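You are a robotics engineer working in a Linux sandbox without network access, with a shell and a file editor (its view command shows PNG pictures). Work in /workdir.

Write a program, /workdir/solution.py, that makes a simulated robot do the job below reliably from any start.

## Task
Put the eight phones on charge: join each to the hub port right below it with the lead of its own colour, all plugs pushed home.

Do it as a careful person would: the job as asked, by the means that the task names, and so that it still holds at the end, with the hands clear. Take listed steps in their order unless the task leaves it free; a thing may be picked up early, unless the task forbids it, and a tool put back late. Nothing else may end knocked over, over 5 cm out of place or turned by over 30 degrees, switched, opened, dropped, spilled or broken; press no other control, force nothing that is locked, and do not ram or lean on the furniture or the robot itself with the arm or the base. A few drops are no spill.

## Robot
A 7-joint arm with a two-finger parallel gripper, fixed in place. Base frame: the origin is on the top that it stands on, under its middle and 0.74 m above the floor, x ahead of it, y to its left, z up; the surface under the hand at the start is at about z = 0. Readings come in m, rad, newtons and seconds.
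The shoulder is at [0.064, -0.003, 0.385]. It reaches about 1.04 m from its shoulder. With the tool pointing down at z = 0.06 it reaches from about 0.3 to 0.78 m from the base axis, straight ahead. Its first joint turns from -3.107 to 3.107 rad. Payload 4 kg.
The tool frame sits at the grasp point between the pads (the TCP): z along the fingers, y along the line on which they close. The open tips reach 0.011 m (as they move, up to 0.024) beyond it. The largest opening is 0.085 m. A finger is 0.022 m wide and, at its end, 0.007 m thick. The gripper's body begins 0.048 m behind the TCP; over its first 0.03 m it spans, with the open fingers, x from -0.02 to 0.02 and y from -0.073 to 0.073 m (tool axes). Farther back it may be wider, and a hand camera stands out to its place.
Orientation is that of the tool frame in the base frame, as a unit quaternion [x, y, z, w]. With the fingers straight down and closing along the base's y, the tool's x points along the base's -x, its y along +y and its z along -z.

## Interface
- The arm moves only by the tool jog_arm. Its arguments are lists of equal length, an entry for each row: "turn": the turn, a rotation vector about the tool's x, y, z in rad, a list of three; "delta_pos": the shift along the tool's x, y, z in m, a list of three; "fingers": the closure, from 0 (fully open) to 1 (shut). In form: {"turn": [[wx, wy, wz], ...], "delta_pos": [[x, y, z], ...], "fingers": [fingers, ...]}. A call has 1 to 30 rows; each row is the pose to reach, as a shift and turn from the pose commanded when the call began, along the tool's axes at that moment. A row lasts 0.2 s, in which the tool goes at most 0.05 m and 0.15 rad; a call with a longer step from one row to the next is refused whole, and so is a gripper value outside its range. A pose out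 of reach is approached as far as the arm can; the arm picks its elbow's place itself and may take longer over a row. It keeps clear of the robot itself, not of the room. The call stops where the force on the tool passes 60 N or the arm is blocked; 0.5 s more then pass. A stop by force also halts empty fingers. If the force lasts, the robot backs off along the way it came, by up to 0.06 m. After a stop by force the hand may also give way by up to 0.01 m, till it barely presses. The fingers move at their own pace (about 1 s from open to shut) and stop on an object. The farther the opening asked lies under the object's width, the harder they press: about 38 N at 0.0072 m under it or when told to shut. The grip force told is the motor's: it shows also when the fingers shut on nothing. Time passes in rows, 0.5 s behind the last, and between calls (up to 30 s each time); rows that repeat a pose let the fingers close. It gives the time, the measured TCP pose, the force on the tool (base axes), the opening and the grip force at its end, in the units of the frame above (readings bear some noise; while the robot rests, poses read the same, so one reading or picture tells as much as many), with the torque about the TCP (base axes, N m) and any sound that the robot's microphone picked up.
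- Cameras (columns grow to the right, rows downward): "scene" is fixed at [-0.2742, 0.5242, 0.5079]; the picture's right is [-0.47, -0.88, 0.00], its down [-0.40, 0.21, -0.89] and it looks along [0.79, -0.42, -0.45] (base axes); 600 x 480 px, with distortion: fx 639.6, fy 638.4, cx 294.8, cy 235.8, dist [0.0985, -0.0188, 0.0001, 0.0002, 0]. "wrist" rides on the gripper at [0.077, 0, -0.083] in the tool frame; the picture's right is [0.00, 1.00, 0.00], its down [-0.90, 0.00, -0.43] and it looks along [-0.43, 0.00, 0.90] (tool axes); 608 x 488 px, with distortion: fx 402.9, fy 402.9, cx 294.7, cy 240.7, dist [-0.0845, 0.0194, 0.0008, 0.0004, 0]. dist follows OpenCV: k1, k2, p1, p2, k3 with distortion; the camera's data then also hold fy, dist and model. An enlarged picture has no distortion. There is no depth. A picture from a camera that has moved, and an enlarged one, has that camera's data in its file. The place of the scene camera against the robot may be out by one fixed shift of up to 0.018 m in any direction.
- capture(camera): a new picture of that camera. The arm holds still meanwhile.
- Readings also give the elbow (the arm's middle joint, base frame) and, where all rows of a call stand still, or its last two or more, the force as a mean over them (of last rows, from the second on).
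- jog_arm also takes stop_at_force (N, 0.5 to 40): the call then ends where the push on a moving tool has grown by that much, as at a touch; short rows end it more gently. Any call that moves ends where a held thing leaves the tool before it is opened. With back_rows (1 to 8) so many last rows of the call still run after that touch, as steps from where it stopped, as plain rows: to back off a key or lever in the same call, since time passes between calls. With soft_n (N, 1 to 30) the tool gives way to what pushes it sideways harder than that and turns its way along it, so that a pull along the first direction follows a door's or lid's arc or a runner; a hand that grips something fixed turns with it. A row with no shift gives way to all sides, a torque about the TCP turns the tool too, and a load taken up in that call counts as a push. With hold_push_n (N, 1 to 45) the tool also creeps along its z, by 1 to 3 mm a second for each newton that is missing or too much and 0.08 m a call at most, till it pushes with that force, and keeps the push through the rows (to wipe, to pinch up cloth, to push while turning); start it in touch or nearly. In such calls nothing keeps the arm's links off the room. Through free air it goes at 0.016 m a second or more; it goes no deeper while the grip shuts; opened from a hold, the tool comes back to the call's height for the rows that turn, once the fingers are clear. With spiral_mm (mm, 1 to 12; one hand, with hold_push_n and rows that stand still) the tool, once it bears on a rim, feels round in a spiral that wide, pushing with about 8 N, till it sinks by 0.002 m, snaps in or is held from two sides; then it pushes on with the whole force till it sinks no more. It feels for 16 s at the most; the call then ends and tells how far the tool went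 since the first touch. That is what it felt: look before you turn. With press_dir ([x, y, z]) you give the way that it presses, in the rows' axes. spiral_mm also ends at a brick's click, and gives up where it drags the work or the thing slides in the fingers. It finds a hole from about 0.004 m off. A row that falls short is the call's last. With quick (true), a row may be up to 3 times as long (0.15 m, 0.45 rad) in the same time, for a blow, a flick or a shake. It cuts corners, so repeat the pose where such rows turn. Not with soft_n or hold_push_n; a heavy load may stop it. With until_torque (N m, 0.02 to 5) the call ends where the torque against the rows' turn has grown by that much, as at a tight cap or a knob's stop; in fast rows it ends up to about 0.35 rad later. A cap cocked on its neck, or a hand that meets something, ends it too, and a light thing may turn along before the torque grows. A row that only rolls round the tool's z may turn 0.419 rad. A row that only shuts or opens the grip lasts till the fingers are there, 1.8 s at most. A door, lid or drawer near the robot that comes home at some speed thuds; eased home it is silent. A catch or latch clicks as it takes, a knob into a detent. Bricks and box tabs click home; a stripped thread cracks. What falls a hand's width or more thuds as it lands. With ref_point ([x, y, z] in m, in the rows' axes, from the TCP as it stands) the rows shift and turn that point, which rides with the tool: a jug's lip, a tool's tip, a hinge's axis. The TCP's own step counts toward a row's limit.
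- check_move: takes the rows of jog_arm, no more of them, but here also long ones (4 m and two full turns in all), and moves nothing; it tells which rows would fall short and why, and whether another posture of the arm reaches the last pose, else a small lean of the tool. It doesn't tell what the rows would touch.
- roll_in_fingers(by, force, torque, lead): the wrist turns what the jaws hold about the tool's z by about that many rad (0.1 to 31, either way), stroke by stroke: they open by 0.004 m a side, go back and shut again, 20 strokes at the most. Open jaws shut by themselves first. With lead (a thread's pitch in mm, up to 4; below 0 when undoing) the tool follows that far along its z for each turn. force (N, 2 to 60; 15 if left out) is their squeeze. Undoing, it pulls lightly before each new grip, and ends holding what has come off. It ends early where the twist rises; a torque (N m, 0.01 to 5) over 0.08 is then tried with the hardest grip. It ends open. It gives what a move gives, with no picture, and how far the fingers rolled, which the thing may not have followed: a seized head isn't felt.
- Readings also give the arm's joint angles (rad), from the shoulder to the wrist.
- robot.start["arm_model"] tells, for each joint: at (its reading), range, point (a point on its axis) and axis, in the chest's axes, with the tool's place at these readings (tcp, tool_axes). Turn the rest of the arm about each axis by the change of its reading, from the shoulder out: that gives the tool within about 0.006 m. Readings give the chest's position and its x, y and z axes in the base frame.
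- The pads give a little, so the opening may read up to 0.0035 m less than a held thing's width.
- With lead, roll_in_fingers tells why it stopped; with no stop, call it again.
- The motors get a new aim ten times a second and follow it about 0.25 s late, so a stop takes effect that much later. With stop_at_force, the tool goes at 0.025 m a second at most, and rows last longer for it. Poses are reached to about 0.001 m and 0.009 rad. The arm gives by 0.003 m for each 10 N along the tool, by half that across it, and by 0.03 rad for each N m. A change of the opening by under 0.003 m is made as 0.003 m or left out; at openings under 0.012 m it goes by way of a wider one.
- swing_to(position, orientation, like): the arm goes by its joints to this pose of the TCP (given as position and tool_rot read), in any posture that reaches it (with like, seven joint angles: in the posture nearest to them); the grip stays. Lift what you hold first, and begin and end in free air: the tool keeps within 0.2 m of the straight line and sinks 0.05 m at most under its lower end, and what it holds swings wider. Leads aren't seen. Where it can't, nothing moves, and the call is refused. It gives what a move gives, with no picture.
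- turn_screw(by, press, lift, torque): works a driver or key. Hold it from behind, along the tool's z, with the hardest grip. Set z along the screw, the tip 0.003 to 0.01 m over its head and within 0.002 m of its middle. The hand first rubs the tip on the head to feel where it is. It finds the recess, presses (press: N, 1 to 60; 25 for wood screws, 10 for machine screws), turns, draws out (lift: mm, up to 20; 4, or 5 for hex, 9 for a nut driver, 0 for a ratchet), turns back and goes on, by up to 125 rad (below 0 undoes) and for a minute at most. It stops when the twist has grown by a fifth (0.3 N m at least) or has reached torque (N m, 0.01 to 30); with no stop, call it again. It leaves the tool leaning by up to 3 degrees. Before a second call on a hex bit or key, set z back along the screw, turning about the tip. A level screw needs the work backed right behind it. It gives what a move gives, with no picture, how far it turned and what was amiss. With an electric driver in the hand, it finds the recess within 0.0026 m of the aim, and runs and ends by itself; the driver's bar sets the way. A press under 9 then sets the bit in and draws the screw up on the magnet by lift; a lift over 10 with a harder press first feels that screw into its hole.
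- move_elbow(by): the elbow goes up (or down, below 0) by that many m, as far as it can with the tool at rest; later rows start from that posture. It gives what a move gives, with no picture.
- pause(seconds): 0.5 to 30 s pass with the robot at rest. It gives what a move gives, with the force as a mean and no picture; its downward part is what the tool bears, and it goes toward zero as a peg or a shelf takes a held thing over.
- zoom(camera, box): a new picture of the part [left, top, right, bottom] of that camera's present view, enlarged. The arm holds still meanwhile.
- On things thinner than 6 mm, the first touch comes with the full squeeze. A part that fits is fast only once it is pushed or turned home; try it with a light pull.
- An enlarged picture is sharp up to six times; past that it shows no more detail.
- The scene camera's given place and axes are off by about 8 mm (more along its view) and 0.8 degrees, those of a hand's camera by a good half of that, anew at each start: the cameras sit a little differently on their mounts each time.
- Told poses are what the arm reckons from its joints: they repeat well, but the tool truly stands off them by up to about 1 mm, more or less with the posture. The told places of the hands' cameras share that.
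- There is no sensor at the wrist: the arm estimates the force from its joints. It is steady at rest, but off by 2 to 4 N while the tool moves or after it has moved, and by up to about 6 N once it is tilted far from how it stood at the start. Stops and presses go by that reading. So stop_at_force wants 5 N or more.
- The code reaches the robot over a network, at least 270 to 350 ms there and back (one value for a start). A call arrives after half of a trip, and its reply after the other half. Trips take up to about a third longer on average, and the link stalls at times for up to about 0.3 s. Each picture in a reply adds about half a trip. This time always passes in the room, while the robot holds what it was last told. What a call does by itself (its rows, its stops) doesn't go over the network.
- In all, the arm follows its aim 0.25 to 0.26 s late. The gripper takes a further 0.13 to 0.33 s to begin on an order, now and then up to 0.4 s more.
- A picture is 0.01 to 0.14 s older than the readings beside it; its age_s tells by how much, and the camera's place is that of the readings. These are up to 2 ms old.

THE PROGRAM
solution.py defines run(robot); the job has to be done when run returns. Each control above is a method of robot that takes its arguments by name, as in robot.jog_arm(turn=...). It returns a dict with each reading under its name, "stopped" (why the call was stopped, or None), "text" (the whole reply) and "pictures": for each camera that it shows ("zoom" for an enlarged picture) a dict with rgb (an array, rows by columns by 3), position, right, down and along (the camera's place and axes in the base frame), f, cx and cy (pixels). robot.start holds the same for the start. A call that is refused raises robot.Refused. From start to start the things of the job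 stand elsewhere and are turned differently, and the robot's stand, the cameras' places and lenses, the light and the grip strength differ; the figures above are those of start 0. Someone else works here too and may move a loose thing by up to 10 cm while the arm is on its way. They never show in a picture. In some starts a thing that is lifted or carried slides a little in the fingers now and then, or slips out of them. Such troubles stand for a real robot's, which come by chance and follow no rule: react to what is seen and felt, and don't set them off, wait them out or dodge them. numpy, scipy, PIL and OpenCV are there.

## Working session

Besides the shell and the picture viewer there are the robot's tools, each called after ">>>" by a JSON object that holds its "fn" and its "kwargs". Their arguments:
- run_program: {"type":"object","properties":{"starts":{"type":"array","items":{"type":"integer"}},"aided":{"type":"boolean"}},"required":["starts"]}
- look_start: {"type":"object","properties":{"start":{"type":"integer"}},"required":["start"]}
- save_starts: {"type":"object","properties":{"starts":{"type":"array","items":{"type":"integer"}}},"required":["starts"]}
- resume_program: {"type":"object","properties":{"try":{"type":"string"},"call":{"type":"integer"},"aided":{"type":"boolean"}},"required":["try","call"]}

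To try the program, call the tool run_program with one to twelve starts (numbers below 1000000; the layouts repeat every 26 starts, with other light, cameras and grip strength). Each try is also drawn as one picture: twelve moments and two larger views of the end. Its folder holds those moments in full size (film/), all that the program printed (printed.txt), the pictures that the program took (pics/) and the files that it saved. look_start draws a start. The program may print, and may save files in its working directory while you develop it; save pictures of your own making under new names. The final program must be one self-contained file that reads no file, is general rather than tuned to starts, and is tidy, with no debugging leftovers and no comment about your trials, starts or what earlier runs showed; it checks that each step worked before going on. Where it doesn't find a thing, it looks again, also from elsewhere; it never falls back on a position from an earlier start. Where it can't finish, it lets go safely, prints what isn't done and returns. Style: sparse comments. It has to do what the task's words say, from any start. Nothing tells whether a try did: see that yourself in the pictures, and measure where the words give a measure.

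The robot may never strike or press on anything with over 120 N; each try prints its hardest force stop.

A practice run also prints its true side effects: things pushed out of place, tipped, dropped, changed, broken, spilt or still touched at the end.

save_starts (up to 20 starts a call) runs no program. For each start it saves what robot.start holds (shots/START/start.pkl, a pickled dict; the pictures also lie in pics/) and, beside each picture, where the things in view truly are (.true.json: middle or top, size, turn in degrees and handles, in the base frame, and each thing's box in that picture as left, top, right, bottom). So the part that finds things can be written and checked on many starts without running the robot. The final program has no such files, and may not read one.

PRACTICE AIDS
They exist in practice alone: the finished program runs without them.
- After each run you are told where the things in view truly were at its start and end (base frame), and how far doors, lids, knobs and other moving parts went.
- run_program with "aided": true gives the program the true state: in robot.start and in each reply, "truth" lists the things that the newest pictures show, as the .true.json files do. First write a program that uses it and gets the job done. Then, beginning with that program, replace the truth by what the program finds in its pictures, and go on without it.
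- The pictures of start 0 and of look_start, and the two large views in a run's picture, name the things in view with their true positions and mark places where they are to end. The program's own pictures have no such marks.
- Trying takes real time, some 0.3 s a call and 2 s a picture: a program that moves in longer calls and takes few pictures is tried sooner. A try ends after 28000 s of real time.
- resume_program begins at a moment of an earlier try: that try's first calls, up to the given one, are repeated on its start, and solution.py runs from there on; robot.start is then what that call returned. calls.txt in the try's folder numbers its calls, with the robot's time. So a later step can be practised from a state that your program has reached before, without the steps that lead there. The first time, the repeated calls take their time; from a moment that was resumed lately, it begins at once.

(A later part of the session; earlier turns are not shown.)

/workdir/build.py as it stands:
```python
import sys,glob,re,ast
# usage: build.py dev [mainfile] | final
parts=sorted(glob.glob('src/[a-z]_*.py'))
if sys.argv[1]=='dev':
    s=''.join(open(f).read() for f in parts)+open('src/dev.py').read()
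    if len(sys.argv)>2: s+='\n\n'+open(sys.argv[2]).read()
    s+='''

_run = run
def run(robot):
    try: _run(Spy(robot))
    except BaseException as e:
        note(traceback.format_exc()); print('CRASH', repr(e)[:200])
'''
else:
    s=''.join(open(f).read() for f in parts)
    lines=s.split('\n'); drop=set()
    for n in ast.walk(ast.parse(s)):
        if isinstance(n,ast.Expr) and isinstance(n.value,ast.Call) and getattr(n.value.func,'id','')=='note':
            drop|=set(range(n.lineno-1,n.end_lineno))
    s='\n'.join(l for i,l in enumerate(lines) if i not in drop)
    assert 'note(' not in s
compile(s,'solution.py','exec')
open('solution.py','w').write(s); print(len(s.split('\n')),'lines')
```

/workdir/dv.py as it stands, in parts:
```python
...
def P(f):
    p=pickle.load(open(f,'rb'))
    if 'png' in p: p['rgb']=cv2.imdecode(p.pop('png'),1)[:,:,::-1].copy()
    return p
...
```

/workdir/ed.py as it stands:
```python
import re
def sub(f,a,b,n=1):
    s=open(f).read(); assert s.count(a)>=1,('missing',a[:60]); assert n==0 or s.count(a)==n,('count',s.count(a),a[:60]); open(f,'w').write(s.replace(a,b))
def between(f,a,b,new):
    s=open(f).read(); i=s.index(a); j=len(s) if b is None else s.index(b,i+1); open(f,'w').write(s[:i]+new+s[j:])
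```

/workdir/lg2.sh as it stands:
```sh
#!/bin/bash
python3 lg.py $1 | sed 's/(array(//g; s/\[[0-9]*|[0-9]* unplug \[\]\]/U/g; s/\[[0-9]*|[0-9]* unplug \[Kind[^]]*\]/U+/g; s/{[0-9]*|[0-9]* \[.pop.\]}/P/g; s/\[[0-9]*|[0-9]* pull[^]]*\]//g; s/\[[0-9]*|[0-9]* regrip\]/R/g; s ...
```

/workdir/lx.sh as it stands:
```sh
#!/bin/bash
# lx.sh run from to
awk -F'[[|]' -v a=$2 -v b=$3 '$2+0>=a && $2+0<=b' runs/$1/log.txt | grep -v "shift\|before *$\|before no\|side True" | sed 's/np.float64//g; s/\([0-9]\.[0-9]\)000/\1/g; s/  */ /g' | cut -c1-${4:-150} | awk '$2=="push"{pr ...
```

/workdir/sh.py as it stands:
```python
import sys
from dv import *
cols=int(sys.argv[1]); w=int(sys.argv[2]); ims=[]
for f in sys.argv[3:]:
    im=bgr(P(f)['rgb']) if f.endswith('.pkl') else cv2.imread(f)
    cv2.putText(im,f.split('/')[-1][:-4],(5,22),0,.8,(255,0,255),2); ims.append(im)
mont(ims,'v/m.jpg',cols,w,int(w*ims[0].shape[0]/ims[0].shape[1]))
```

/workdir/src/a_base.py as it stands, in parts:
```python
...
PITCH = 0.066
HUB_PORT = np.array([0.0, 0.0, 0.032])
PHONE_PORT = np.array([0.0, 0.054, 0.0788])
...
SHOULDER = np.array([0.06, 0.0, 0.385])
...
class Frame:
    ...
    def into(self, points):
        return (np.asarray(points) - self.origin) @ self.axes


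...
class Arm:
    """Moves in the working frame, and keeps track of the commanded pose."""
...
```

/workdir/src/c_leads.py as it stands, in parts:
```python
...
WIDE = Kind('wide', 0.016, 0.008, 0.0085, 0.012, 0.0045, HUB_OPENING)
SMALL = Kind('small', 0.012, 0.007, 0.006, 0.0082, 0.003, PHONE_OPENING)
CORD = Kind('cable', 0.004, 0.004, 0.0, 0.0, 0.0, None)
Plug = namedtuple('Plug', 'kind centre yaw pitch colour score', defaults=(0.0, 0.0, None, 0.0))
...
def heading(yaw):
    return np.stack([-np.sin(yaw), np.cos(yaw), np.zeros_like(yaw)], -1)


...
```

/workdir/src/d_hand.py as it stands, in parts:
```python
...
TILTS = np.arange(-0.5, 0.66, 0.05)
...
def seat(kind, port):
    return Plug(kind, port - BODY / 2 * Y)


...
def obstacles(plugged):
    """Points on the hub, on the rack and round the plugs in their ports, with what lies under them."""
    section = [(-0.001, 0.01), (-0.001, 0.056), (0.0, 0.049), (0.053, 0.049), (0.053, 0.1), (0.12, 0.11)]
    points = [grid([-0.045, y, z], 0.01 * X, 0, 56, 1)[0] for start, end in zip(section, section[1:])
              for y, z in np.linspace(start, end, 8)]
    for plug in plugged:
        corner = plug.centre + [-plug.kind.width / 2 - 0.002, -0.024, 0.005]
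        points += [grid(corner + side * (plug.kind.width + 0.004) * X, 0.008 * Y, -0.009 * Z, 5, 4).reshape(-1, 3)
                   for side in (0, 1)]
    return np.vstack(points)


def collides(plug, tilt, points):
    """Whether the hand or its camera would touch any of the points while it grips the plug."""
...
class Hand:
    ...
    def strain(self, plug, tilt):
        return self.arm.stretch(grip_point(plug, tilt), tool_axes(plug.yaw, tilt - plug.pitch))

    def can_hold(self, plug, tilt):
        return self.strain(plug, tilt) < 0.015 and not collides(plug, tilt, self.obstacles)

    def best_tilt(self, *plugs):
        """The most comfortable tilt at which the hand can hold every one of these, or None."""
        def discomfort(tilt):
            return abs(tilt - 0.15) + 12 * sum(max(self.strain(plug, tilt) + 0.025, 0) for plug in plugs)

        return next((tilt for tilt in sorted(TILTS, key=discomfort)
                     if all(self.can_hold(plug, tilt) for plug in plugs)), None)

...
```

View /workdir/v/m.jpg

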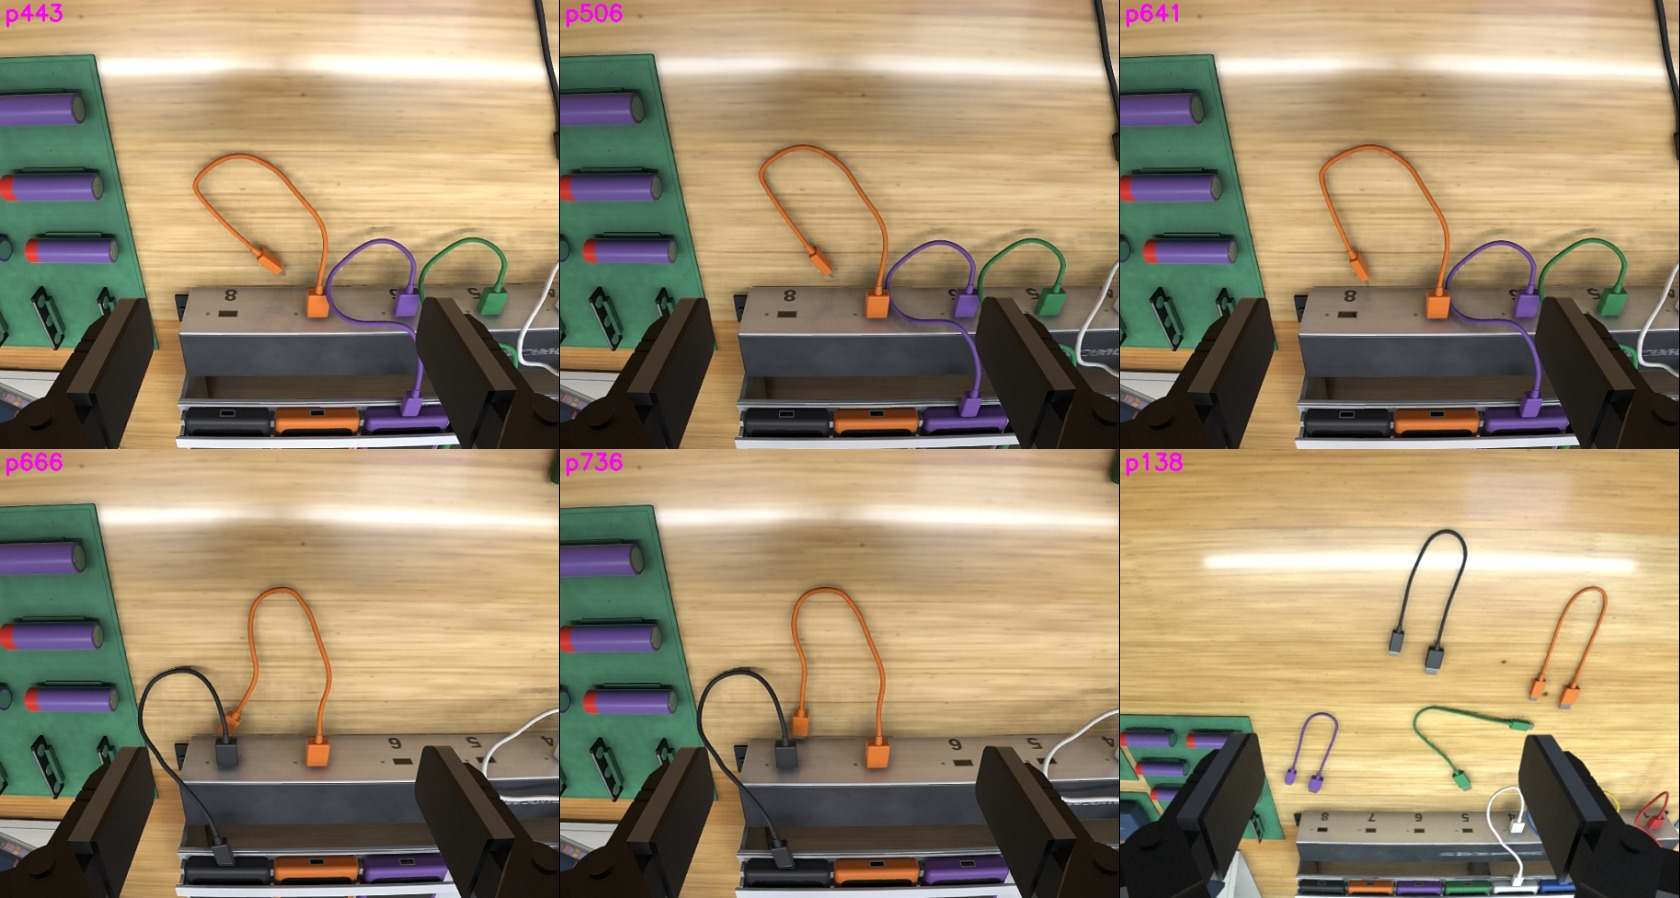

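```bash
cd /workdir && python3 - <<'E'
from ed import *
sub('src/d_hand.py',"[(-0.001, 0.01), (-0.001, 0.056), (0.0, 0.049), (0.053, 0.049), (0.053, 0.1), (0.12, 0.11)]","[(-0.002, 0.01), (-0.002, 0.049), (0.053, 0.049), (0.053, 0.1), (0.12, 0.11)]")
E
cat > t27.py <<'E'
from dv import *
import re
def stub(run):
    p=P(sorted(glob.glob(run+'/p*.pkl'))[30]); a=Arm.__new__(Arm); a.frame=Frame(*p['frame']); return Hand(a,None)
def why(h,k,plug):
    goal=seat(SMALL,PHONE_PORT+k*PITCH*X)
    h.obstacles=obstacles([seat(WIDE,HUB_PORT+j*PITCH*X) for j in range(k+1)])
    g=[t for t in TILTS if h.can_hold(goal,t)]
    print('k',k,plug.centre-k*PITCH*X,round(plug.yaw,2),'goal tilts %.2f..%.2f'%(min(g),max(g)))
    for turn in (0,-0.3,-0.45,-0.6):
        p=plug._replace(yaw=plug.yaw+turn)
        print('   turn',turn,''.join('.' if h.can_hold(p,t) else 'X' if h.strain(p,t)>=.015 and collides(p,t,h.obstacles) else 'r' if h.strain(p,t)>=.015 else 'c' for t in TILTS), 'best',h.best_tilt(p,goal))
    print('   cord',[ (d,None if h.best_tilt(c) is None else round(h.best_tilt(c),2)) for d in (0.03,0.045,0.06,0.08) for c in [Plug(CORD,(plug.centre-d*heading(plug.yaw))*[1,1,0]+0.002*Z,plug.yaw)]])
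h=stub('runs/041_start311'); print(h.arm.frame.into(SHOULDER))
for x,y,w in ((0.0477,-0.0265,0.75),(0.0338,-0.028,0.88),(0.0467,-0.0266,0.57),(0.0565,-0.0227,0.47)):
    why(h,6,Plug(SMALL,np.array([6*PITCH+x,y,0.0035]),w))
for x,y,w in ((0.0477,-0.0265,0.75),(0.0244,-0.025,0.48),(0.0133,-0.019,0.37),(0.0575,-0.0337,-0.16)):
    why(h,7,Plug(SMALL,np.array([7*PITCH+x,y,0.0035]),w))
for x,y,w in ((0.0477,-0.0265,0.75),(0.0244,-0.025,0.48),(0.0133,-0.019,0.37)):
    why(h,2,Plug(SMALL,np.array([2*PITCH+x,y,0.0035]),w))
E
python3 t27.py
```

```text
[-0.2373 -0.3511  0.3851]
k 6 [ 0.0477 -0.0265  0.0035] 0.75 goal tilts 0.05..0.65
   turn 0 ccccccXXXXXXXXrrrrrrrrrr best None
   turn -0.3 XXXXXXXXXXrrrrrrrrrrrrrr best None
   turn -0.45 XXXXXXXrrrrrrrrrrrrrrrrr best None
   turn -0.6 XXXXXXrrrrrrrr.......... best 0.2999999999999998
   cord [(0.03, np.float64(-0.35)), (0.045, np.float64(-0.4)), (0.06, np.float64(-0.45)), (0.08, None)]
k 6 [ 0.0338 -0.028   0.0035] 0.88 goal tilts 0.05..0.65
   turn 0 ccccccccccXXXXXrrrrrrrrr best None
   turn -0.3 XXccccccXXXrrrrrrrrrrrrr best None
   turn -0.45 XXXXXXXXXXrrrrrrrrrrrrrr best None
   turn -0.6 XXXXXXXXXXXccc........rr best 0.24999999999999978
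   cord [(0.03, np.float64(-0.25)), (0.045, np.float64(-0.4)), (0.06, np.float64(-0.45)), (0.08, np.float64(-0.5))]
k 6 [ 0.0467 -0.0266  0.0035] 0.57 goal tilts 0.05..0.65
   turn 0 XXXXXXXXXXXXrrrrrrrrrrrr best None
   turn -0.3 XXXXXXXrrrrrrrrrrrrrrrrr best None
   turn -0.45 XXXXXrrrrrrrr........... best 0.2999999999999998
   turn -0.6 XXXXrrrrrrrr............ best 0.34999999999999987
   cord [(0.03, None), (0.045, None), (0.06, None), (0.08, None)]
k 6 [ 0.0565 -0.0227  0.0035] 0.47 goal tilts 0.05..0.65
   turn 0 XXXXXXXXXXXXrrrrrrrrrrrr best None
   turn -0.3 XXXXXXXXrrrrrrrrrrrrrrrr best None
   turn -0.45 XXXXXrrrrrrrrr.......... best 0.2999999999999998
   turn -0.6 XXXXXXXrrrrrr........... best 0.44999999999999973
   cord [(0.03, None), (0.045, None), (0.06, None), (0.08, None)]
k 7 [ 0.0477 -0.0265  0.0035] 0.75 goal tilts 0.50..0.65
   turn 0 XXXXXrrrrrrrrrrrrrrrrrrr best None
   turn -0.3 XXXXrrrrrrrrrrrrrrrrrrrr best None
   turn -0.45 XXXrrrrrrrrrrrrrrrrrrrrr best None
   turn -0.6 XXXrrrrrrrrrrrrrrrrrrrrr best None
   cord [(0.03, None), (0.045, None), (0.06, None), (0.08, None)]
k 7 [ 0.0244 -0.025   0.0035] 0.48 goal tilts 0.50..0.65
   turn 0 XXXXXXXXXXXXXXXXXXXXXXXX best None
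   turn -0.3 XXXXXXXXXXXXXXXXXXXXXXXX best None
   turn -0.45 XXXXXXXXXXXXXXXXXXXXXXXX best None
   turn -0.6 XXXXXXXXXXXXXXXXXXcccccc best None
   cord [(0.03, None), (0.045, None), (0.06, None), (0.08, None)]
k 7 [ 0.0133 -0.019   0.0035] 0.37 goal tilts 0.50..0.65
   turn 0 XXXXXXXXXXXXXXXXXXXXXXXX best None
   turn -0.3 XXXXXXXXXXXXXXXXXXXXXXXX best None
   turn -0.45 XXXXXXXXXXXXXXXXXccccccc best None
   turn -0.6 XXXXXXXXXXXXXXXccccccccc best None
   cord [(0.03, None), (0.045, None), (0.06, None), (0.08, None)]
k 7 [ 0.0575 -0.0337  0.0035] -0.16 goal tilts 0.50..0.65
   turn 0 XXXrrrrrrrrrrrrrrrrrrrrr best None
   turn -0.3 XXXXXXXXrrrrrrrrr....... best 0.5999999999999996
   turn -0.45 XXXXXXXXrrrrrrrr........ best 0.4999999999999998
   turn -0.6 XXXXXXXXXXXrrrrr....cccc best None
   cord [(0.03, np.float64(0.55)), (0.045, np.float64(0.5)), (0.06, np.float64(0.45)), (0.08, np.float64(0.35))]
k 2 [ 0.0477 -0.0265  0.0035] 0.75 goal tilts -0.25..0.65
   turn 0 ccccccccccccc........... best 0.1499999999999999
   turn -0.3 cccccccccc.............. best 0.1499999999999999
   turn -0.45 cccccccc................ best 0.1499999999999999
   turn -0.6 cccccc.................. best 0.1499999999999999
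   cord [(0.03, np.float64(0.15)), (0.045, np.float64(0.15)), (0.06, np.float64(0.15)), (0.08, np.float64(0.15))]
k 2 [ 0.0244 -0.025   0.0035] 0.48 goal tilts -0.25..0.65
   turn 0 cccccccccccccccccccccccc best None
   turn -0.3 cccccccccccccccccccccccc best None
   turn -0.45 cccccccccccccccccccccccc best None
   turn -0.6 cccccccccccccccccccccccc best None
   cord [(0.03, np.float64(0.15)), (0.045, np.float64(0.15)), (0.06, np.float64(0.15)), (0.08, np.float64(0.15))]
k 2 [ 0.0133 -0.019   0.0035] 0.37 goal tilts -0.25..0.65
   turn 0 cccccccccccccccccccccccc best None
   turn -0.3 cccccccccccccccccccccccc best None
   turn -0.45 cccccccccccccccccccccccc best None
   turn -0.6 cccccccccccccccccccccccc best None
   cord [(0.03, np.float64(0.15)), (0.045, np.float64(0.15)), (0.06, np.float64(0.15)), (0.08, np.float64(0.15))]
```

```bash
cd /workdir && cat > x11.py <<'E'
# experiment: forced large skew on small plugs
_wg = Hand.within_grasp
def wg(self, plug, goal):
    if plug.kind is SMALL and self.arm.width > 0.045 and self.arm.width < 0.06:
        k = int(round(goal.centre[0] / PITCH))
        for turn in ((-0.6, 0.6, -0.45, -0.6)[k % 4], -0.6, -0.45):
            t = plug._replace(yaw=plug.yaw + turn)
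            if self.best_tilt(t, goal) is not None: return t
    return _wg(self, plug, goal)
Hand.within_grasp = wg
E
python3 build.py dev x11.py
```

```text
1642 lines
```

>>> {"fn": "run_program", "kwargs": {"starts": [266,311,0,272], "aided": true}}

```text
start 266: the program ran to its end; ended at 1775 s after 1038 calls; force stops 0; side effects: none; picture: runs/042_start266/film.png
truly, at the start (base frame, m): red charging lead middle [0.366, 0.109, 0.002]; wide red plug middle [0.34, 0.177, 0.004], turned 7.0 degrees; small red plug middle [0.374, 0.18, 0.004], turned 7.0 degrees; yellow charging lead middle [0.56, 0.191, 0.002]; wide yellow plug middle [0.54, 0.261, 0.004], turned 3.0 degrees; small yellow plug middle [0.574, 0.262, 0.004], turned 3.0 degrees; blue charging lead middle [0.284, 0.113, 0.002]; wide blue plug middle [0.271, 0.184, 0.004], turned -3.0 degrees; small blue plug middle [0.305, 0.181, 0.004], turned -3.0 degrees; white charging lead middle [0.41, 0.192, 0.002]; wide white plug middle [0.406, 0.264, 0.004], turned -10.0 degrees; small white plug middle [0.439, 0.257, 0.004], turned -10.0 degrees; green charging lead middle [0.679, 0.101, 0.002]; wide green plug middle [0.678, 0.174, 0.004], turned -13.0 degrees; small green plug middle [0.711, 0.165, 0.004], turned -13.0 degrees; purple charging lead middle [0.803, 0.136, 0.002]
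truly, at the end (base frame, m): red charging lead middle [0.302, 0.268, 0.06]; wide red plug middle [0.297, 0.292, 0.032], turned 0.0 degrees; small red plug middle [0.297, 0.345, 0.079], turned 0.0 degrees; yellow charging lead middle [0.387, 0.267, 0.041]; wide yellow plug middle [0.363, 0.292, 0.032], turned 0.0 degrees; small yellow plug middle [0.363, 0.345, 0.079], turned 0.0 degrees; blue charging lead middle [0.45, 0.267, 0.048]; wide blue plug middle [0.429, 0.292, 0.032], turned 0.0 degrees; small blue plug middle [0.429, 0.345, 0.079], turned 0.0 degrees; white charging lead middle [0.518, 0.272, 0.044]; wide white plug middle [0.495, 0.292, 0.032], turned 0.0 degrees; small white plug middle [0.495, 0.345, 0.079], turned 0.0 degrees; green charging lead middle [0.584, 0.273, 0.044]; wide green plug middle [0.561, 0.292, 0.032], turned 0.0 degrees; small green plug middle [0.561, 0.345, 0.079], turned 0.0 degrees; purple charging lead middle [0.646, 0.262, 0.045]
All phones are on charge.

start 311: the program ran to its end; ended at 6747 s after 4260 calls; force stops 0; side effects: none; picture: runs/042_start311/film.png
truly, at the start (base frame, m): red charging lead middle [0.339, 0.163, 0.004]; wide red plug middle [0.344, 0.234, 0.004], turned -18.0 degrees; small red plug middle [0.376, 0.224, 0.004], turned -17.0 degrees; yellow charging lead middle [0.561, 0.207, 0.002]; wide yellow plug middle [0.547, 0.279, 0.004], turned -2.0 degrees; small yellow plug middle [0.581, 0.276, 0.004], turned -2.0 degrees; blue charging lead middle [0.296, 0.187, 0.003]; wide blue plug middle [0.261, 0.251, 0.004], turned 17.0 degrees; small blue plug middle [0.293, 0.257, 0.004], turned 15.0 degrees; white charging lead middle [0.388, 0.251, 0.002];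 wide white plug middle [0.339, 0.307, 0.004], turned 7.0 degrees; small white plug middle [0.373, 0.31, 0.004], turned 7.0 degrees; green charging lead middle [0.709, 0.238, 0.002]; wide green plug middle [0.688, 0.307, 0.004], turned 4.0 degrees; small green plug middle [0.722, 0.308, 0.004], turned 4.0 degrees; purple charging lead middle [0.769, 0.115, 0.002]
truly, at the end (base frame, m): red charging lead middle [0.293, 0.318, 0.059]; wide red plug middle [0.297, 0.342, 0.032], turned 0.0 degrees; small red plug middle [0.298, 0.395, 0.079], turned 0.0 degrees; yellow charging lead middle [0.386, 0.324, 0.044]; wide yellow plug middle [0.363, 0.342, 0.032], turned 0.0 degrees; small yellow plug middle [0.363, 0.395, 0.079], turned 0.0 degrees; blue charging lead middle [0.449, 0.309, 0.055]; wide blue plug middle [0.429, 0.342, 0.032], turned 0.0 degrees; small blue plug middle [0.43, 0.395, 0.079], turned 0.0 degrees; white charging lead middle [0.532, 0.343, 0.059]; wide white plug middle [0.495, 0.342, 0.032], turned 0.0 degrees; small white plug middle [0.495, 0.395, 0.079], turned 0.0 degrees; green charging lead middle [0.584, 0.323, 0.045]; wide green plug middle [0.561, 0.342, 0.032], turned 0.0 degrees; small green plug middle [0.561, 0.395, 0.079], turned 0.0 degrees; purple charging lead middle [0.609, -0.049, 0.014]
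Not on charge: the phones at ports [6, 7].

start 0: the program ran to its end; ended at 1351 s after 836 calls; force stops 0; side effects: none; picture: runs/042_start0/film.png
truly, at the start (base frame, m): red charging lead middle [0.296, 0.216, 0.002]; wide red plug middle [0.287, 0.287, 0.004], turned -6.0 degrees; small red plug middle [0.321, 0.282, 0.004], turned -6.0 degrees; yellow charging lead middle [0.517, 0.221, 0.002]; wide yellow plug middle [0.5, 0.291, 0.004], turned 0.0 degrees; small yellow plug middle [0.534, 0.29, 0.004], turned 0.0 degrees; blue charging lead middle [0.253, 0.135, 0.002]; wide blue plug middle [0.225, 0.202, 0.004], turned 9.0 degrees; small blue plug middle [0.259, 0.206, 0.004], turned 9.0 degrees; white charging lead middle [0.376, 0.222, 0.002]; wide white plug middle [0.359, 0.292, 0.004], turned 0.0 degrees; small white plug middle [0.393, 0.291, 0.004], turned 0.0 degrees; green charging lead middle [0.621, 0.154, 0.003]; wide green plug middle [0.639, 0.225, 0.004], turned -28.0 degrees; small green plug middle [0.668, 0.207, 0.004], turned -28.0 degrees; purple charging lead middle [0.675, 0.236, 0.002]
truly, at the end (base frame, m): red charging lead middle [0.252, 0.317, 0.059]; wide red plug middle [0.247, 0.342, 0.032], turned 0.0 degrees; small red plug middle [0.248, 0.395, 0.079], turned 0.0 degrees; yellow charging lead middle [0.336, 0.315, 0.045]; wide yellow plug middle [0.313, 0.342, 0.032], turned 0.0 degrees; small yellow plug middle [0.313, 0.395, 0.079], turned 0.0 degrees; blue charging lead middle [0.402, 0.32, 0.048]; wide blue plug middle [0.379, 0.342, 0.032], turned 0.0 degrees; small blue plug middle [0.38, 0.395, 0.079], turned 0.0 degrees; white charging lead middle [0.468, 0.324, 0.046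]; wide white plug middle [0.445, 0.342, 0.032], turned 0.0 degrees; small white plug middle [0.444, 0.395, 0.079], turned 0.0 degrees; green charging lead middle [0.534, 0.322, 0.045]; wide green plug middle [0.511, 0.342, 0.032], turned 0.0 degrees; small green plug middle [0.511, 0.395, 0.079], turned 0.0 degrees; purple charging lead middle [0.6, 0.315, 0.048]
All phones are on charge.

start 272: the program ran to its end; ended at 1381 s after 843 calls; force stops 0; side effects: none; picture: runs/042_start272/film.png
truly, at the start (base frame, m): red charging lead middle [0.36, 0.151, 0.002]; wide red plug middle [0.341, 0.22, 0.004], turned 2.0 degrees; small red plug middle [0.375, 0.22, 0.004], turned 2.0 degrees; yellow charging lead middle [0.551, 0.177, 0.002]; wide yellow plug middle [0.546, 0.25, 0.004], turned -10.0 degrees; small yellow plug middle [0.579, 0.243, 0.004], turned -10.0 degrees; blue charging lead middle [0.263, 0.136, 0.002]; wide blue plug middle [0.268, 0.208, 0.004], turned -18.0 degrees; small blue plug middle [0.3, 0.196, 0.004], turned -18.0 degrees; white charging lead middle [0.404, 0.234, 0.002]; wide white plug middle [0.361, 0.293, 0.004], turned 23.0 degrees; small white plug middle [0.393, 0.305, 0.004], turned 23.0 degrees; green charging lead middle [0.696, 0.237, 0.002]; wide green plug middle [0.682, 0.308, 0.004], turned -2.0 degrees; small green plug middle [0.716, 0.305, 0.004], turned -2.0 degrees; purple charging lead middle [0.758, 0.216, 0.002]
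truly, at the end (base frame, m): red charging lead middle [0.3, 0.318, 0.06]; wide red plug middle [0.297, 0.342, 0.032], turned 0.0 degrees; small red plug middle [0.297, 0.395, 0.079], turned 0.0 degrees; yellow charging lead middle [0.387, 0.324, 0.045]; wide yellow plug middle [0.363, 0.342, 0.032], turned 0.0 degrees; small yellow plug middle [0.363, 0.395, 0.079], turned 0.0 degrees; blue charging lead middle [0.449, 0.31, 0.052]; wide blue plug middle [0.429, 0.342, 0.032], turned 0.0 degrees; small blue plug middle [0.429, 0.395, 0.079], turned 0.0 degrees; white charging lead middle [0.519, 0.325, 0.044]; wide white plug middle [0.495, 0.342, 0.032], turned 0.0 degrees; small white plug middle [0.495, 0.395, 0.079], turned 0.0 degrees; green charging lead middle [0.585, 0.316, 0.042]; wide green plug middle [0.561, 0.342, 0.032], turned 0.0 degrees; small green plug middle [0.562, 0.395, 0.079], turned 0.0 degrees; purple charging lead middle [0.649, 0.324, 0.044]
All phones are on charge.
```

```bash
cd /workdir; ./lg2.sh 042 220; for s in 266 311 0 272; do echo == $s; grep -A3 "close . small" runs/042_start$s/log.txt | grep -v "^--" | awk '/close/{printf "\n%s ",$1" k"$3} /turn/{printf "turn %.2f ",$3} /grip/{printf "w %s tilt %s",$4,$6} /SETBACK/{printf " %s",$0}' | head -24; echo; done
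```

```text
042_start0 835|268  |0: d2.* (35 x-0.1 y4.0 z-0.2 t89).* |1: d3 d6.* (66 x-0.5 y1.8 z-0.2 t90).* |2:.* (87 x-0.7 y4.6 z-0.1 t90).* |3:.* (108 x-0.4 y2.7 z0.2 t91).* |4: l7 d4.* (141 x-0.8 y5.3 z0.3 t90).* |5:.*.* |6:.*.*
042_start266 1037|308  |0: d2 d3 (34 x0.0 y1.0 z0.1 t93).* (41 x-0.1 y6.2 z0.1 t91).* |1:.* <188|58 the hand did not get there > <203|63 is not square in the > U P.* (73 x0.2 y2.4 z0.2 t91).* |2: d6.* (100 x-0.0 y3.4 z0.
042_start272 842|247  |0: l2 d3.* (41 x0.2 y4.4 z1.0 t90).* |1: d6.* (66 x0.1 y2.2 z1.2 t89).* |2:.* (87 x0.1 y3.3 z0.6 t90). (88 x0.1 y2.9 z0.8 t90). (89 x0.5 y3.0 z1.2 t90).* |3: s3.* (116 x0.1 y5.3 z1.1 t92).* |4: d7.
042_start311 4259|1472  |0:.* (29 x-1.7 y1.1 z2.0 t87).* |1: l2 d3 d6 (59 x-1.7 y0.3 z-0.2 t91).* (66 x-1.5 y3.3 z-0.1 t90).* |2:.* (87 x-1.7 y7.1 z0.4 t91).* |3:.* <349|106 the hand did not get there > (113 x-1.6 y2.8 z
== 266

[116|39] k0 turn -0.60 w 0.0120 tilt 0.15
[186|58] k1 turn 0.60  [188|58] SETBACK 1 the hand did not get there 
[200|63] k1 turn 0.60 w 0.0000 tilt 0.50 [203|63] SETBACK 1 the plug is not square in the fingers 
[239|71] k1 turn 0.60 w 0.0120 tilt 0.15
[330|98] k2 turn -0.45 w 0.0120 tilt 0.15
[401|119] k3 turn -0.60 w 0.0120 tilt 0.15
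[493|146] k4 turn -0.60 w 0.0120 tilt 0.15
[562|167] k5 turn 0.60 w 0.0120 tilt 0.15
[653|194] k6 turn -0.45 w 0.0120 tilt 0.15
[752|222] k7 turn -0.60 w 0.0125 tilt 0.40 [755|222] SETBACK 7 a finger has landed on something 
[770|227] k7 turn -0.60 w 0.0000 tilt 0.40
[809|235] k7 turn -0.60 w 0.0120 tilt 0.40 [812|235] SETBACK 7 a finger has landed on something 
[827|240] k7 turn -0.60 w 0.0000 tilt 0.40
[941|275] k7 turn -0.60 w 0.0120 tilt 0.40 [944|275] SETBACK 7 a finger has landed on something 
[959|280] k7 turn -0.60 w 0.0120 tilt 0.40
== 311

[72|27] k0 turn -0.60 w 0.0119 tilt 0.15
[208|64] k1 turn 0.60 w 0.0119 tilt 0.15
[277|85] k2 turn -0.45 w 0.0119 tilt 0.15
[347|106] k3 turn -0.60  [349|106] SETBACK 3 the hand did not get there 
[361|111] k3 turn -0.60 w 0.0119 tilt 0.15
[466|140] k4 turn -0.60 w 0.0119 tilt 0.15
[534|161] k5 turn 0.60 w 0.0119 tilt 0.15
[602|182] k6 turn -0.45 w 0.0119 tilt 0.25
[673|203] k7 turn -0.60 w 0.0119 tilt 0.50 [676|203] SETBACK 7 a finger has landed on something 
[691|208] k7 turn -0.60 w 0.0119 tilt 0.50 [694|208] SETBACK 7 a finger has landed on something 
[733|216] k7 turn -0.60 w 0.0119 tilt 0.50 [736|216] SETBACK 7 a finger has landed on something 
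[751|221] k7 turn -0.60 w 0.0119 tilt 0.50 [754|221] SETBACK 7 a finger has landed on something 
[893|260] k7  [893|260] SETBACK 7 the plug does not show clearly 
[905|265] k7 turn -0.60 w 0.0119 tilt 0.50 [908|265] SETBACK 7 a finger has landed on something 
[996|288] k7 turn -0.60 w 0.0130 tilt 0.50 [999|288] SETBACK 7 a finger has landed on something 
[1014|293] k7 turn -0.60 w 0.0119 tilt 0.50 [1017|293] SETBACK 7 a finger has landed on something 
[1054|301] k7 turn -0.60 w 0.0122 tilt 0.50
[1174|333] k7 turn -0.60 w 0.0119 tilt 0.50
[3861|1352] k7  [3861|1352] SETBACK 7 the plug does not show clearly 
[3874|1358] k7  [3874|1358] SETBACK 7 the plug does not show clearly 
[3997|1395] k7 turn -0.60 w 0.0122 tilt 0.50
[4081|1414] k7  [4081|1414] SETBACK 7 the plug does not show clearly 
[4093|1419] k7  [4093|1419] SETBACK 7 the plug does not show clearly 

== 0

[94|33] k0 turn -0.60 w 0.0120 tilt 0.15
[208|64] k1 turn 0.60 w 0.0120 tilt 0.15
[278|85] k2 turn -0.45 w 0.0120 tilt 0.15
[348|106] k3 turn -0.60 w 0.0120 tilt 0.15
[464|139] k4 turn -0.60 w 0.0120 tilt 0.15
[535|160] k5 turn 0.60 w 0.0120 tilt 0.15
[605|181] k6 turn -0.45 w 0.0120 tilt 0.15
[675|202] k7 turn -0.60 w 0.0125 tilt 0.40
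== 272

[118|39] k0 turn -0.60 w 0.0119 tilt 0.15
[208|64] k1 turn 0.60 w 0.0119 tilt 0.15
[279|85] k2 turn -0.45 w 0.0119 tilt 0.15
[382|114] k3 turn -0.60 w 0.0119 tilt 0.15
[502|146] k4 turn -0.60 w 0.0119 tilt 0.15
[577|168] k5 turn 0.60 w 0.0119 tilt 0.15
[645|189] k6 turn -0.45 w 0.0119 tilt 0.25
[735|216] k7 turn -0.60 w 0.0000 tilt 0.50
[751|221] k7 turn -0.60 w 0.0119 tilt 0.50
```

View /workdir/runs/042_start311/film.png

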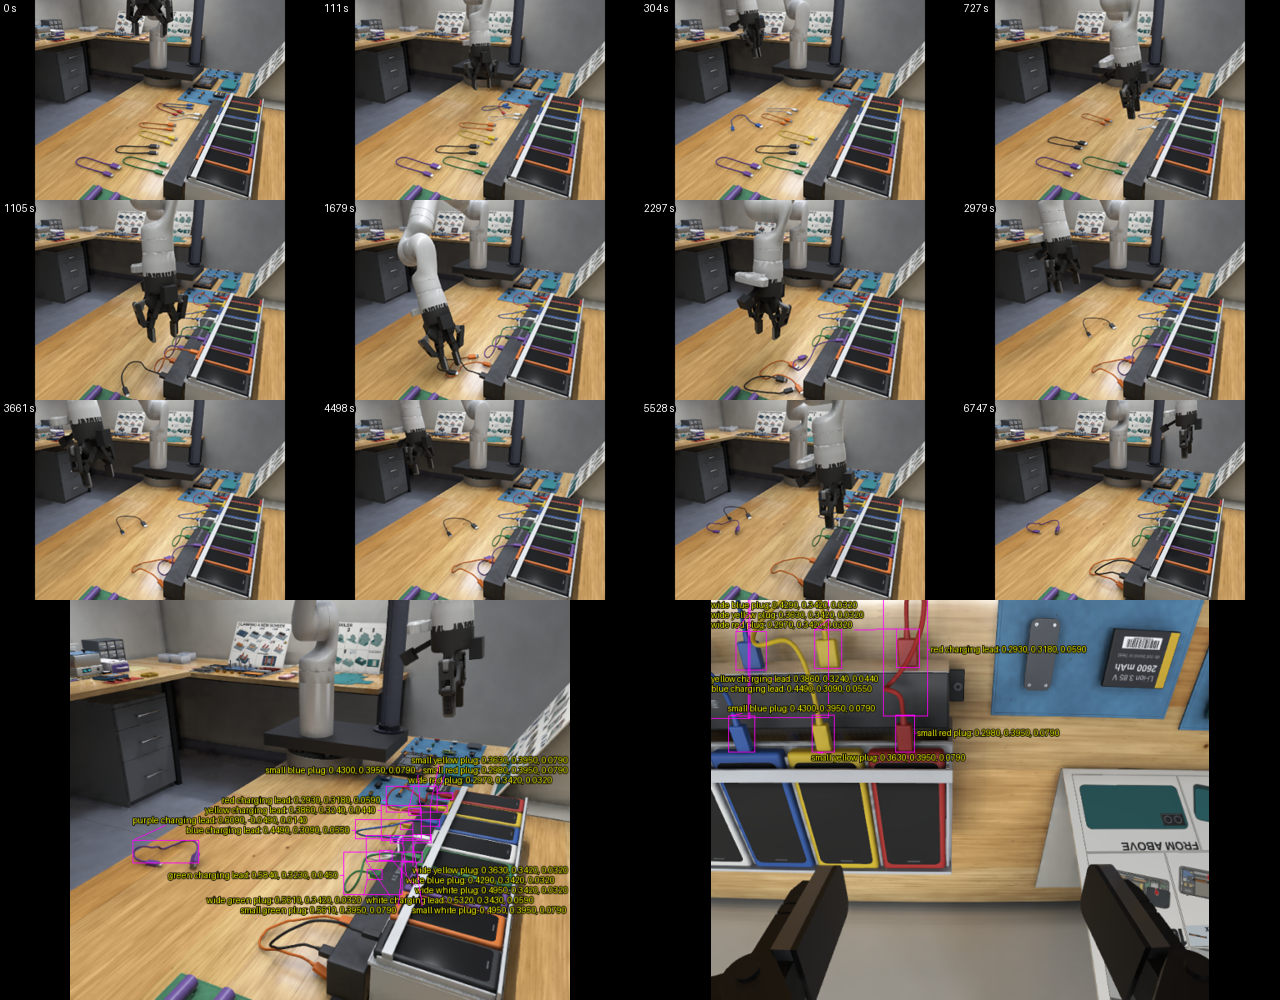

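```bash
cd /workdir && ./lx.sh 042_start311 640 1520 130 | grep -v "side 0\|turn \|standoff\|before \|scan" | cut -c1-125 | head -120
```

```text
[641|195] side 1.0625
[643|196] close 7 wide [-0.1136 -0.2116 0.0041] yaw 3 pitch 0 score 1.04 no truth
[646|196] grip wide 0.0158 tilt 0.35 strain -0.129 [ 0.101 -0.5998 1.8 ] [ 0.0237 -0.2743 0.4162] [-0.2 1.2 -0.4 1.3 0. 0.7 -
[651|197] sight [-0.4 0. 0.8] 0.3486
4.1/6.2 9.3/5.1 12.3/3.0 17.6/2.1 
[659|198] ! jog_arm None ['heard: snap']
16.4/-3.1 19.1/-3.7 
[665|199] inspect 7 [-2.0, -1000.0]
[670|202] side 1.0590
[673|203] close 7 small [ 0.0585 -0.0888 0.0038] yaw -40 pitch -2 score 0.91 no truth
[676|203] grip small 0.0119 tilt 0.50 strain -0.087 [-2.4981 -1.1042 2.6 ] [-0.7491 1.5531 2.1855] [ 0.5 1.3 0.3 1. -0.7 0.4 
[676|203] SETBACK 7 a finger has landed on something 
[683|204] inspect 7 [-1.8, -1000.0]
[688|207] side 1.0842
[691|208] close 7 small [ 0.0575 -0.0864 0.0035] yaw -49 pitch 0 score 0.82 no truth
[694|208] grip small 0.0119 tilt 0.50 strain -0.075 [-1.5993 -0.4027 2.8 ] [-0.1906 1.3825 1.6614] [ 0.6 1.4 0.6 1. -0.8 0.5 
[694|208] SETBACK 7 a finger has landed on something 
[701|209] inspect 7 [-2.0, -1000.0]
[701|209] EV unplug []
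[705|209] grip wide 0.0158 tilt 0.35 strain 0.011 [-1.4003 0.1976 0.7 ] [-0.7256 0.187 0.2962] [ 0.3 1.5 0.1 0.4 -0.5 1.2 -1.
[706|209] ! jog_arm None ['heard: pop']
[711|210] sight [-0.2 0. 0.6] 0.3699
2.7/5.4 8.1/3.1 13.3/1.8 
[718|211] ! jog_arm None ['heard: snap']
14.1/-2.6 16.9/-2.8 20.9/-2.9 
[725|212] inspect 7 [-1.8, -1000.0]
[730|215] side 1.0499
[733|216] close 7 small [ 0.0604 -0.0814 0.0035] yaw -36 pitch 0 score 0.97 no truth
[736|216] grip small 0.0119 tilt 0.50 strain -0.075 [-1.9014 0.7968 4.1 ] [0.4939 1.3696 1.6984] [ 0.5 1.3 0.4 1. -0.7 0.5 -2
[736|216] SETBACK 7 a finger has landed on something 
[743|217] inspect 7 [-2.0, -1000.0]
[748|220] side 1.0973
[751|221] close 7 small [ 0.0576 -0.0891 0.0038] yaw -52 pitch -2 score 1.00 no truth
[754|221] grip small 0.0119 tilt 0.50 strain -0.080 [-1.8003 0.1969 3. ] [0.6498 1.2822 2.3728] [ 0.7 1.4 0.7 1. -0.9 0.5 -3.
[754|221] SETBACK 7 a finger has landed on something 
[761|222] inspect 7 [-2.0, -1000.0]
[761|222] EV unplug []
[765|222] grip wide 0.0158 tilt 0.35 strain 0.011 [ 0.3017 -0.9995 -0.7 ] [-0.6239 -0.8128 -0.1038] [ 0.3 1.5 0.2 0.3 -0.6 1.
[766|222] ! jog_arm None ['heard: pop']
[773|223] inspect 7 [-1000.0, -1000.0]
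[809|240] park 7 lift [ 0.4979 -0.1766 0.002 ] [ 0.24 -0.43 0. ] 0.0
[815|241] grip cable 0.0014 tilt -0.30 strain -0.025 [-1.0981 -1.1019 0.1 ] [-0.8012 -0.4756 0.3374] [-0.1 1.5 -0.9 0.6 0.8 1
[838|249] close 7 wide [-0.2207 -0.2979 0.0065] yaw -15 pitch 13 score 0.90 no truth
[841|249] grip wide 0.0158 tilt 0.35 strain -0.202 [ 0.0005 -0.3 0.2 ] [-0.0774 0.5402 -0.4948] [-0.1 1. -0.2 1.8 0. 0.4 -1.8
[846|250] sight [-0.2 0. 0.3] 0.3498
6.1/6.4 10.9/4.4 15.9/3.2 
[853|251] ! jog_arm None ['heard: snap']
15.6/-1.7 20.4/-1.9 
[859|252] inspect 7 [-1.8, -1000.0]
[861|253] EV cannot (array([ 0.0068, -0.0338, 0.0035]), 0.56)
[861|253] EV unplug []
[865|253] grip wide 0.0158 tilt 0.35 strain 0.010 [-1.6969 -1.8029 -0.3 ] [-0.9248 -0.0633 -0.1038] [ 0.3 1.5 -0.2 0.3 -0.1 1
[866|253] ! jog_arm None ['heard: pop']
[871|254] sight [-0.3 0. 0.7] 0.3627
5.9/5.4 11.0/3.5 15.8/2.9 19.8/2.0 23.8/1.4 
[880|255] ! jog_arm None ['heard: snap']
23.0/-2.5 
[885|256] inspect 7 [-1.8, -1000.0]
[890|259] side 1.0473
[893|260] close 7 small [ 0.061 -0.0805 0.0038] yaw -34 pitch -1 score 0.73 no truth
[893|260] SETBACK 7 the plug does not show clearly 
[897|261] inspect 7 [-2.0, -1000.0]
[902|264] side 1.0513
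[905|265] close 7 small [ 0.0614 -0.0804 0.0035] yaw -33 pitch 0 score 0.89 no truth
[908|265] grip small 0.0119 tilt 0.50 strain -0.074 [-1.6003 0.1973 1.9 ] [-0.4362 1.1859 2.2248] [ 0.4 1.3 0.2 1. -0.5 0.4 -
[908|265] SETBACK 7 a finger has landed on something 
[915|266] inspect 7 [-1.8, -1000.0]
[915|266] EV unplug []
[919|266] grip wide 0.0166 tilt 0.35 strain 0.010 [-2.1941 -3.5037 0.9 ] [-1.5219 -1.7643 -0.1038] [ 0.3 1.5 -0.2 0.3 -0.2 1.
[921|266] ! jog_arm None ['heard: pop, pop']
[924|266] ! jog_arm None ['heard: pop']
[927|267] inspect 7 [-1000.0, -1000.0]
[939|272] park 7 lift [ 0.4724 -0.1474 0.002 ] [ 0.24 -0.41 0. ] 0.0
[944|273] grip cable 0.0025 tilt -0.15 strain -0.024 [-0.1997 -0.2003 -0.7 ] [-0.3926 0.4956 -0.2515] [ 0.1 1.4 -0.6 0.6 0.6 
[967|281] close 7 wide [-0.2358 -0.2675 0.0077] yaw -0 pitch 17 score 0.98 no truth
[970|281] grip wide 0.0158 tilt 0.35 strain -0.203 [ 0.1998 0.1003 -0.5 ] [-0.101 0.2407 -0.1369] [ 0. 1. -0.1 1.8 0.1 0.4 -1
[975|282] sight [-0.1 0. 0.7] 0.3512
7.0/6.4 11.7/5.0 16.0/4.0 19.6/3.1 
[983|283] ! jog_arm None ['heard: snap']
17.7/-2.6 21.1/-3.7 
[989|284] inspect 7 [-2.0, -1000.0]
[996|288] close 7 small [-0.0035 -0.1069 0.0036] yaw 7 pitch -1 score 0.96 no truth
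[999|288] grip small 0.0130 tilt 0.50 strain -0.094 [-0.8981 -1.1015 2.9 ] [ 0.5867 -0.4768 2.3069] [ 0. 1.3 -0.3 1.1 -0.3 0.
[999|288] SETBACK 7 a finger has landed on something 
[1006|289] inspect 7 [-2.0, -1000.0]
[1011|292] side 1.0363
[1014|293] close 7 small [ 0.0459 -0.0912 0.0035] yaw -29 pitch 0 score 0.98 no truth
[1017|293] grip small 0.0119 tilt 0.50 strain -0.089 [-2.0008 0.4966 1.3 ] [0.7552 0.6297 2.1939] [ 0.3 1.3 0. 1. -0.3 0.4 -2
[1017|293] SETBACK 7 a finger has landed on something 
[1024|294] inspect 7 [-1.8, -1000.0]
[1024|294] EV unplug []
[1028|294] grip wide 0.0158 tilt 0.35 strain 0.010 [-1.1983 -1.002 -0.6 ] [-0.8246 -0.1631 -0.3038] [ 0.3 1.5 -0.3 0.3 -0.1 1
[1029|294] ! jog_arm None ['heard: pop']
[1034|295] sight [-0.3 0. 0.6] 0.3668
5.0/5.4 10.3/3.4 15.3/2.1 
[1041|296] ! jog_arm None ['heard: snap']
15.8/-2.1 19.3/-2.2 
[1047|297] inspect 7 [-2.0, -1000.0]
[1052|300] side 1.0316
[1054|301] close 7 small [ 0.0339 -0.0766 0.0036] yaw -8 pitch 1 score 0.97 no truth
[1057|301] grip small 0.0122 tilt 0.50 strain -0.074 [-1.1983 -1.002 2.6 ] [ 0.4487 -0.3449 1.8019] [ 0.2 1.3 -0.2 1. -0.2 0.
[1060|302] sight [-0.4 0. 0. ] 0.5063
11.3/10.2 
[1070|304] ! jog_arm stopped in row 5: the held thing left the tool; the commanded pose is now the measured one []
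[1070|304] SETBACK 7 stopped in row 5: the held thing left the tool; the commanded pose is now the measured one 
[1075|306] inspect 7 [-2.0, -1000.0]
[1083|310] EV cannot (array([-0.009 , -0.0737, 0.0035]), 0.64)
[1083|310] EV unplug []
[1087|310] grip wide 0.0230 tilt 0.35 strain 0.011 [ 2.4015 -0.8959 2.2 ] [ 1.0771 -1.4099 1.6962] [ 0.3 1.5 -0.3 0.3 -0. 1.2
[1087|310] SETBACK 7 the plug is not square in the fingers 
[1091|311] inspect 7 [-0.8, -1000.0]
[1091|311] EV unplug []
[1095|311] grip wide 0.0158 tilt 0.35 strain 0.010 [-1.5988 -0.7027 -0.1 ] [-0.8227 -0.2631 0.0962] [ 0.3 1.5 -0.3 0.3 -0. 1.
[1096|311] ! jog_arm None ['heard: pop']
[1103|312] inspect 7 [-1000.0, -1000.0]
[1115|317] park 7 lift [ 0.5264 -0.1457 0.002 ] [ 0.24 -0.41 0. ] 0.0
[1121|318] grip cable 0.0014 tilt -0.40 strain -0.026 [-1.0008 0.4983 -0.8 ] [ 0.4364 -0.3706 -0.0797] [-0. 1.5 -0.8 0.6 0.6 
[1144|326] close 7 wide [-0.2258 -0.3058 0.0067] yaw -15 pitch 14 score 0.98 no truth
[1147|326] grip wide 0.0158 tilt 0.35 strain -0.198 [-1.2998 -0.1022 -0.5 ] [-0.5729 0.5138 -0.5113] [-0.1 1. -0.2 1.8 0. 0.4
[1152|327] sight [-0.2 0. 0.6] 0.3542
```

```bash
cd /workdir && python3 sh.py 4 440 runs/042_start311/p{200,213,253,257,262,266,267,285}.pkl; ./lx.sh 042_start311 1152 2000 130 | grep "EV\|park\|heard: pop\|SETBACK\|inspect\|===" | cut -c1-100 | head -70
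```

```text
[1166|329] inspect 7 [-2.0, -1000.0]
[1195|337] inspect 7 [-2.0, -1.2]
[1198|339] inspect 6 [-1000.0, -1000.0]
[1198|339] === port 6 2014.9
[1198|339] inspect 6 [-1000.0, -1000.0]
[1236|350] inspect 6 [-1.0, -1000.0]
[1238|351] EV cannot (array([ 0.0712, -0.0144, 0.0035]), -0.62)
[1238|351] EV unplug [Kind(name='wide', width=0.016, height=0.008, nose=0.0085, nose_width=0.012, no
[1243|351] ! jog_arm None ['heard: pop']
[1250|353] inspect 7 [-2.0, -1000.0]
[1252|354] EV cannot (array([ 0.0713, -0.0143, 0.0035]), -0.61)
[1252|354] EV unplug [Kind(name='wide', width=0.016, height=0.008, nose=0.0085, nose_width=0.012, no
[1257|354] ! jog_arm None ['heard: pop']
[1264|355] inspect 7 [-1000.0, -1000.0]
[1269|358] SETBACK 6 the hand cannot get at it 
[1273|359] inspect 6 [-0.8, -1000.0]
[1278|362] SETBACK 6 the hand cannot get at it 
[1282|363] inspect 6 [-0.8, -1000.0]
[1282|363] EV unplug []
[1287|363] ! jog_arm None ['heard: pop']
[1305|366] inspect 6 [-0.8, -1000.0]
[1310|369] SETBACK 6 the hand cannot get at it 
[1314|370] inspect 6 [-0.8, -1000.0]
[1319|373] SETBACK 6 the hand cannot get at it 
[1323|374] inspect 6 [-1.2, -1000.0]
[1323|374] EV unplug []
[1328|374] ! jog_arm None ['heard: pop']
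[1329|374] ! jog_arm None ['heard: pop']
[1335|375] inspect 6 [-1000.0, -1000.0]
[1371|392] park 6 lift [ 0.4502 -0.1408 0.002 ] [ 0.24 -0.43 0. ] 0.0
[1394|398] park 7 lift [ 0.5114 -0.15 0.002 ] [ 0.24 -0.25 0. ] 0.0
[1443|410] inspect 6 [-0.8, -1000.0]
[1445|411] EV cannot (array([ 0.0393, -0.0211, 0.0035]), 1.19)
[1445|411] EV unplug []
[1450|411] ! jog_arm None ['heard: pop']
[1468|414] inspect 6 [-0.8, -1000.0]
[1474|417] EV cannot (array([ 0.0751, -0.0131, 0.0035]), 0.55)
[1474|417] EV unplug []
[1477|417] SETBACK 6 the hand did not get there 
[1481|418] inspect 6 [-0.0, -1000.0]
[1492|424] SETBACK 6 the plug is no longer there 
[1496|425] inspect 6 [-0.2, -1000.0]
[1496|425] EV unplug []
[1499|425] SETBACK 6 the hand did not get there 
[1503|426] inspect 6 [-0.0, -1000.0]
[1509|429] EV cannot (array([ 0.0741, -0.0133, 0.0035]), 0.57)
[1509|429] EV unplug []
[1512|429] SETBACK 6 the hand did not get there 
[1516|430] inspect 6 [-0.0, -1000.0]
[1521|433] SETBACK 6 the hand cannot get at it 
[1525|434] inspect 6 [0.5, -1000.0]
[1525|434] EV press
[1528|434] ! jog_arm None ['heard: pop']
[1528|434] SETBACK 6 the hand did not get there 
[1532|435] inspect 6 [1.0, -1000.0]
[1535|437] inspect 5 [-1000.0, -1000.0]
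[1535|437] === port 5 2574.8
[1535|437] inspect 5 [-1000.0, -1000.0]
[1571|454] park 5 lift [ 0.2828 -0.2215 0.002 ] [ 0.24 -0.43 0. ] 0.0
[1574|455] SETBACK 5 the lead is no longer there 
[1576|455] inspect 5 [-1000.0, -1000.0]
[1612|472] park 5 lift [ 0.2895 -0.2075 0.002 ] [ 0.24 -0.43 0. ] 0.0
[1615|473] SETBACK 5 the lead is no longer there 
[1617|473] inspect 5 [-1000.0, -1000.0]
[1653|490] park 7 drag [ 0.2749 -0.2391 0.002 ] [ 0.32 -0.43 0. ] 0.0
[1699|508] park 7 lift [ 0.3329 -0.4102 0.002 ] [ 0.22 -0.27 0. ] 0.0
[1747|526] SETBACK 5 its lead is not to be seen 
[1749|526] inspect 5 [-1000.0, -1000.0]
[1784|543] SETBACK 5 its lead is not to be seen 
[1786|543] inspect 5 [-1000.0, -1000.0]
```

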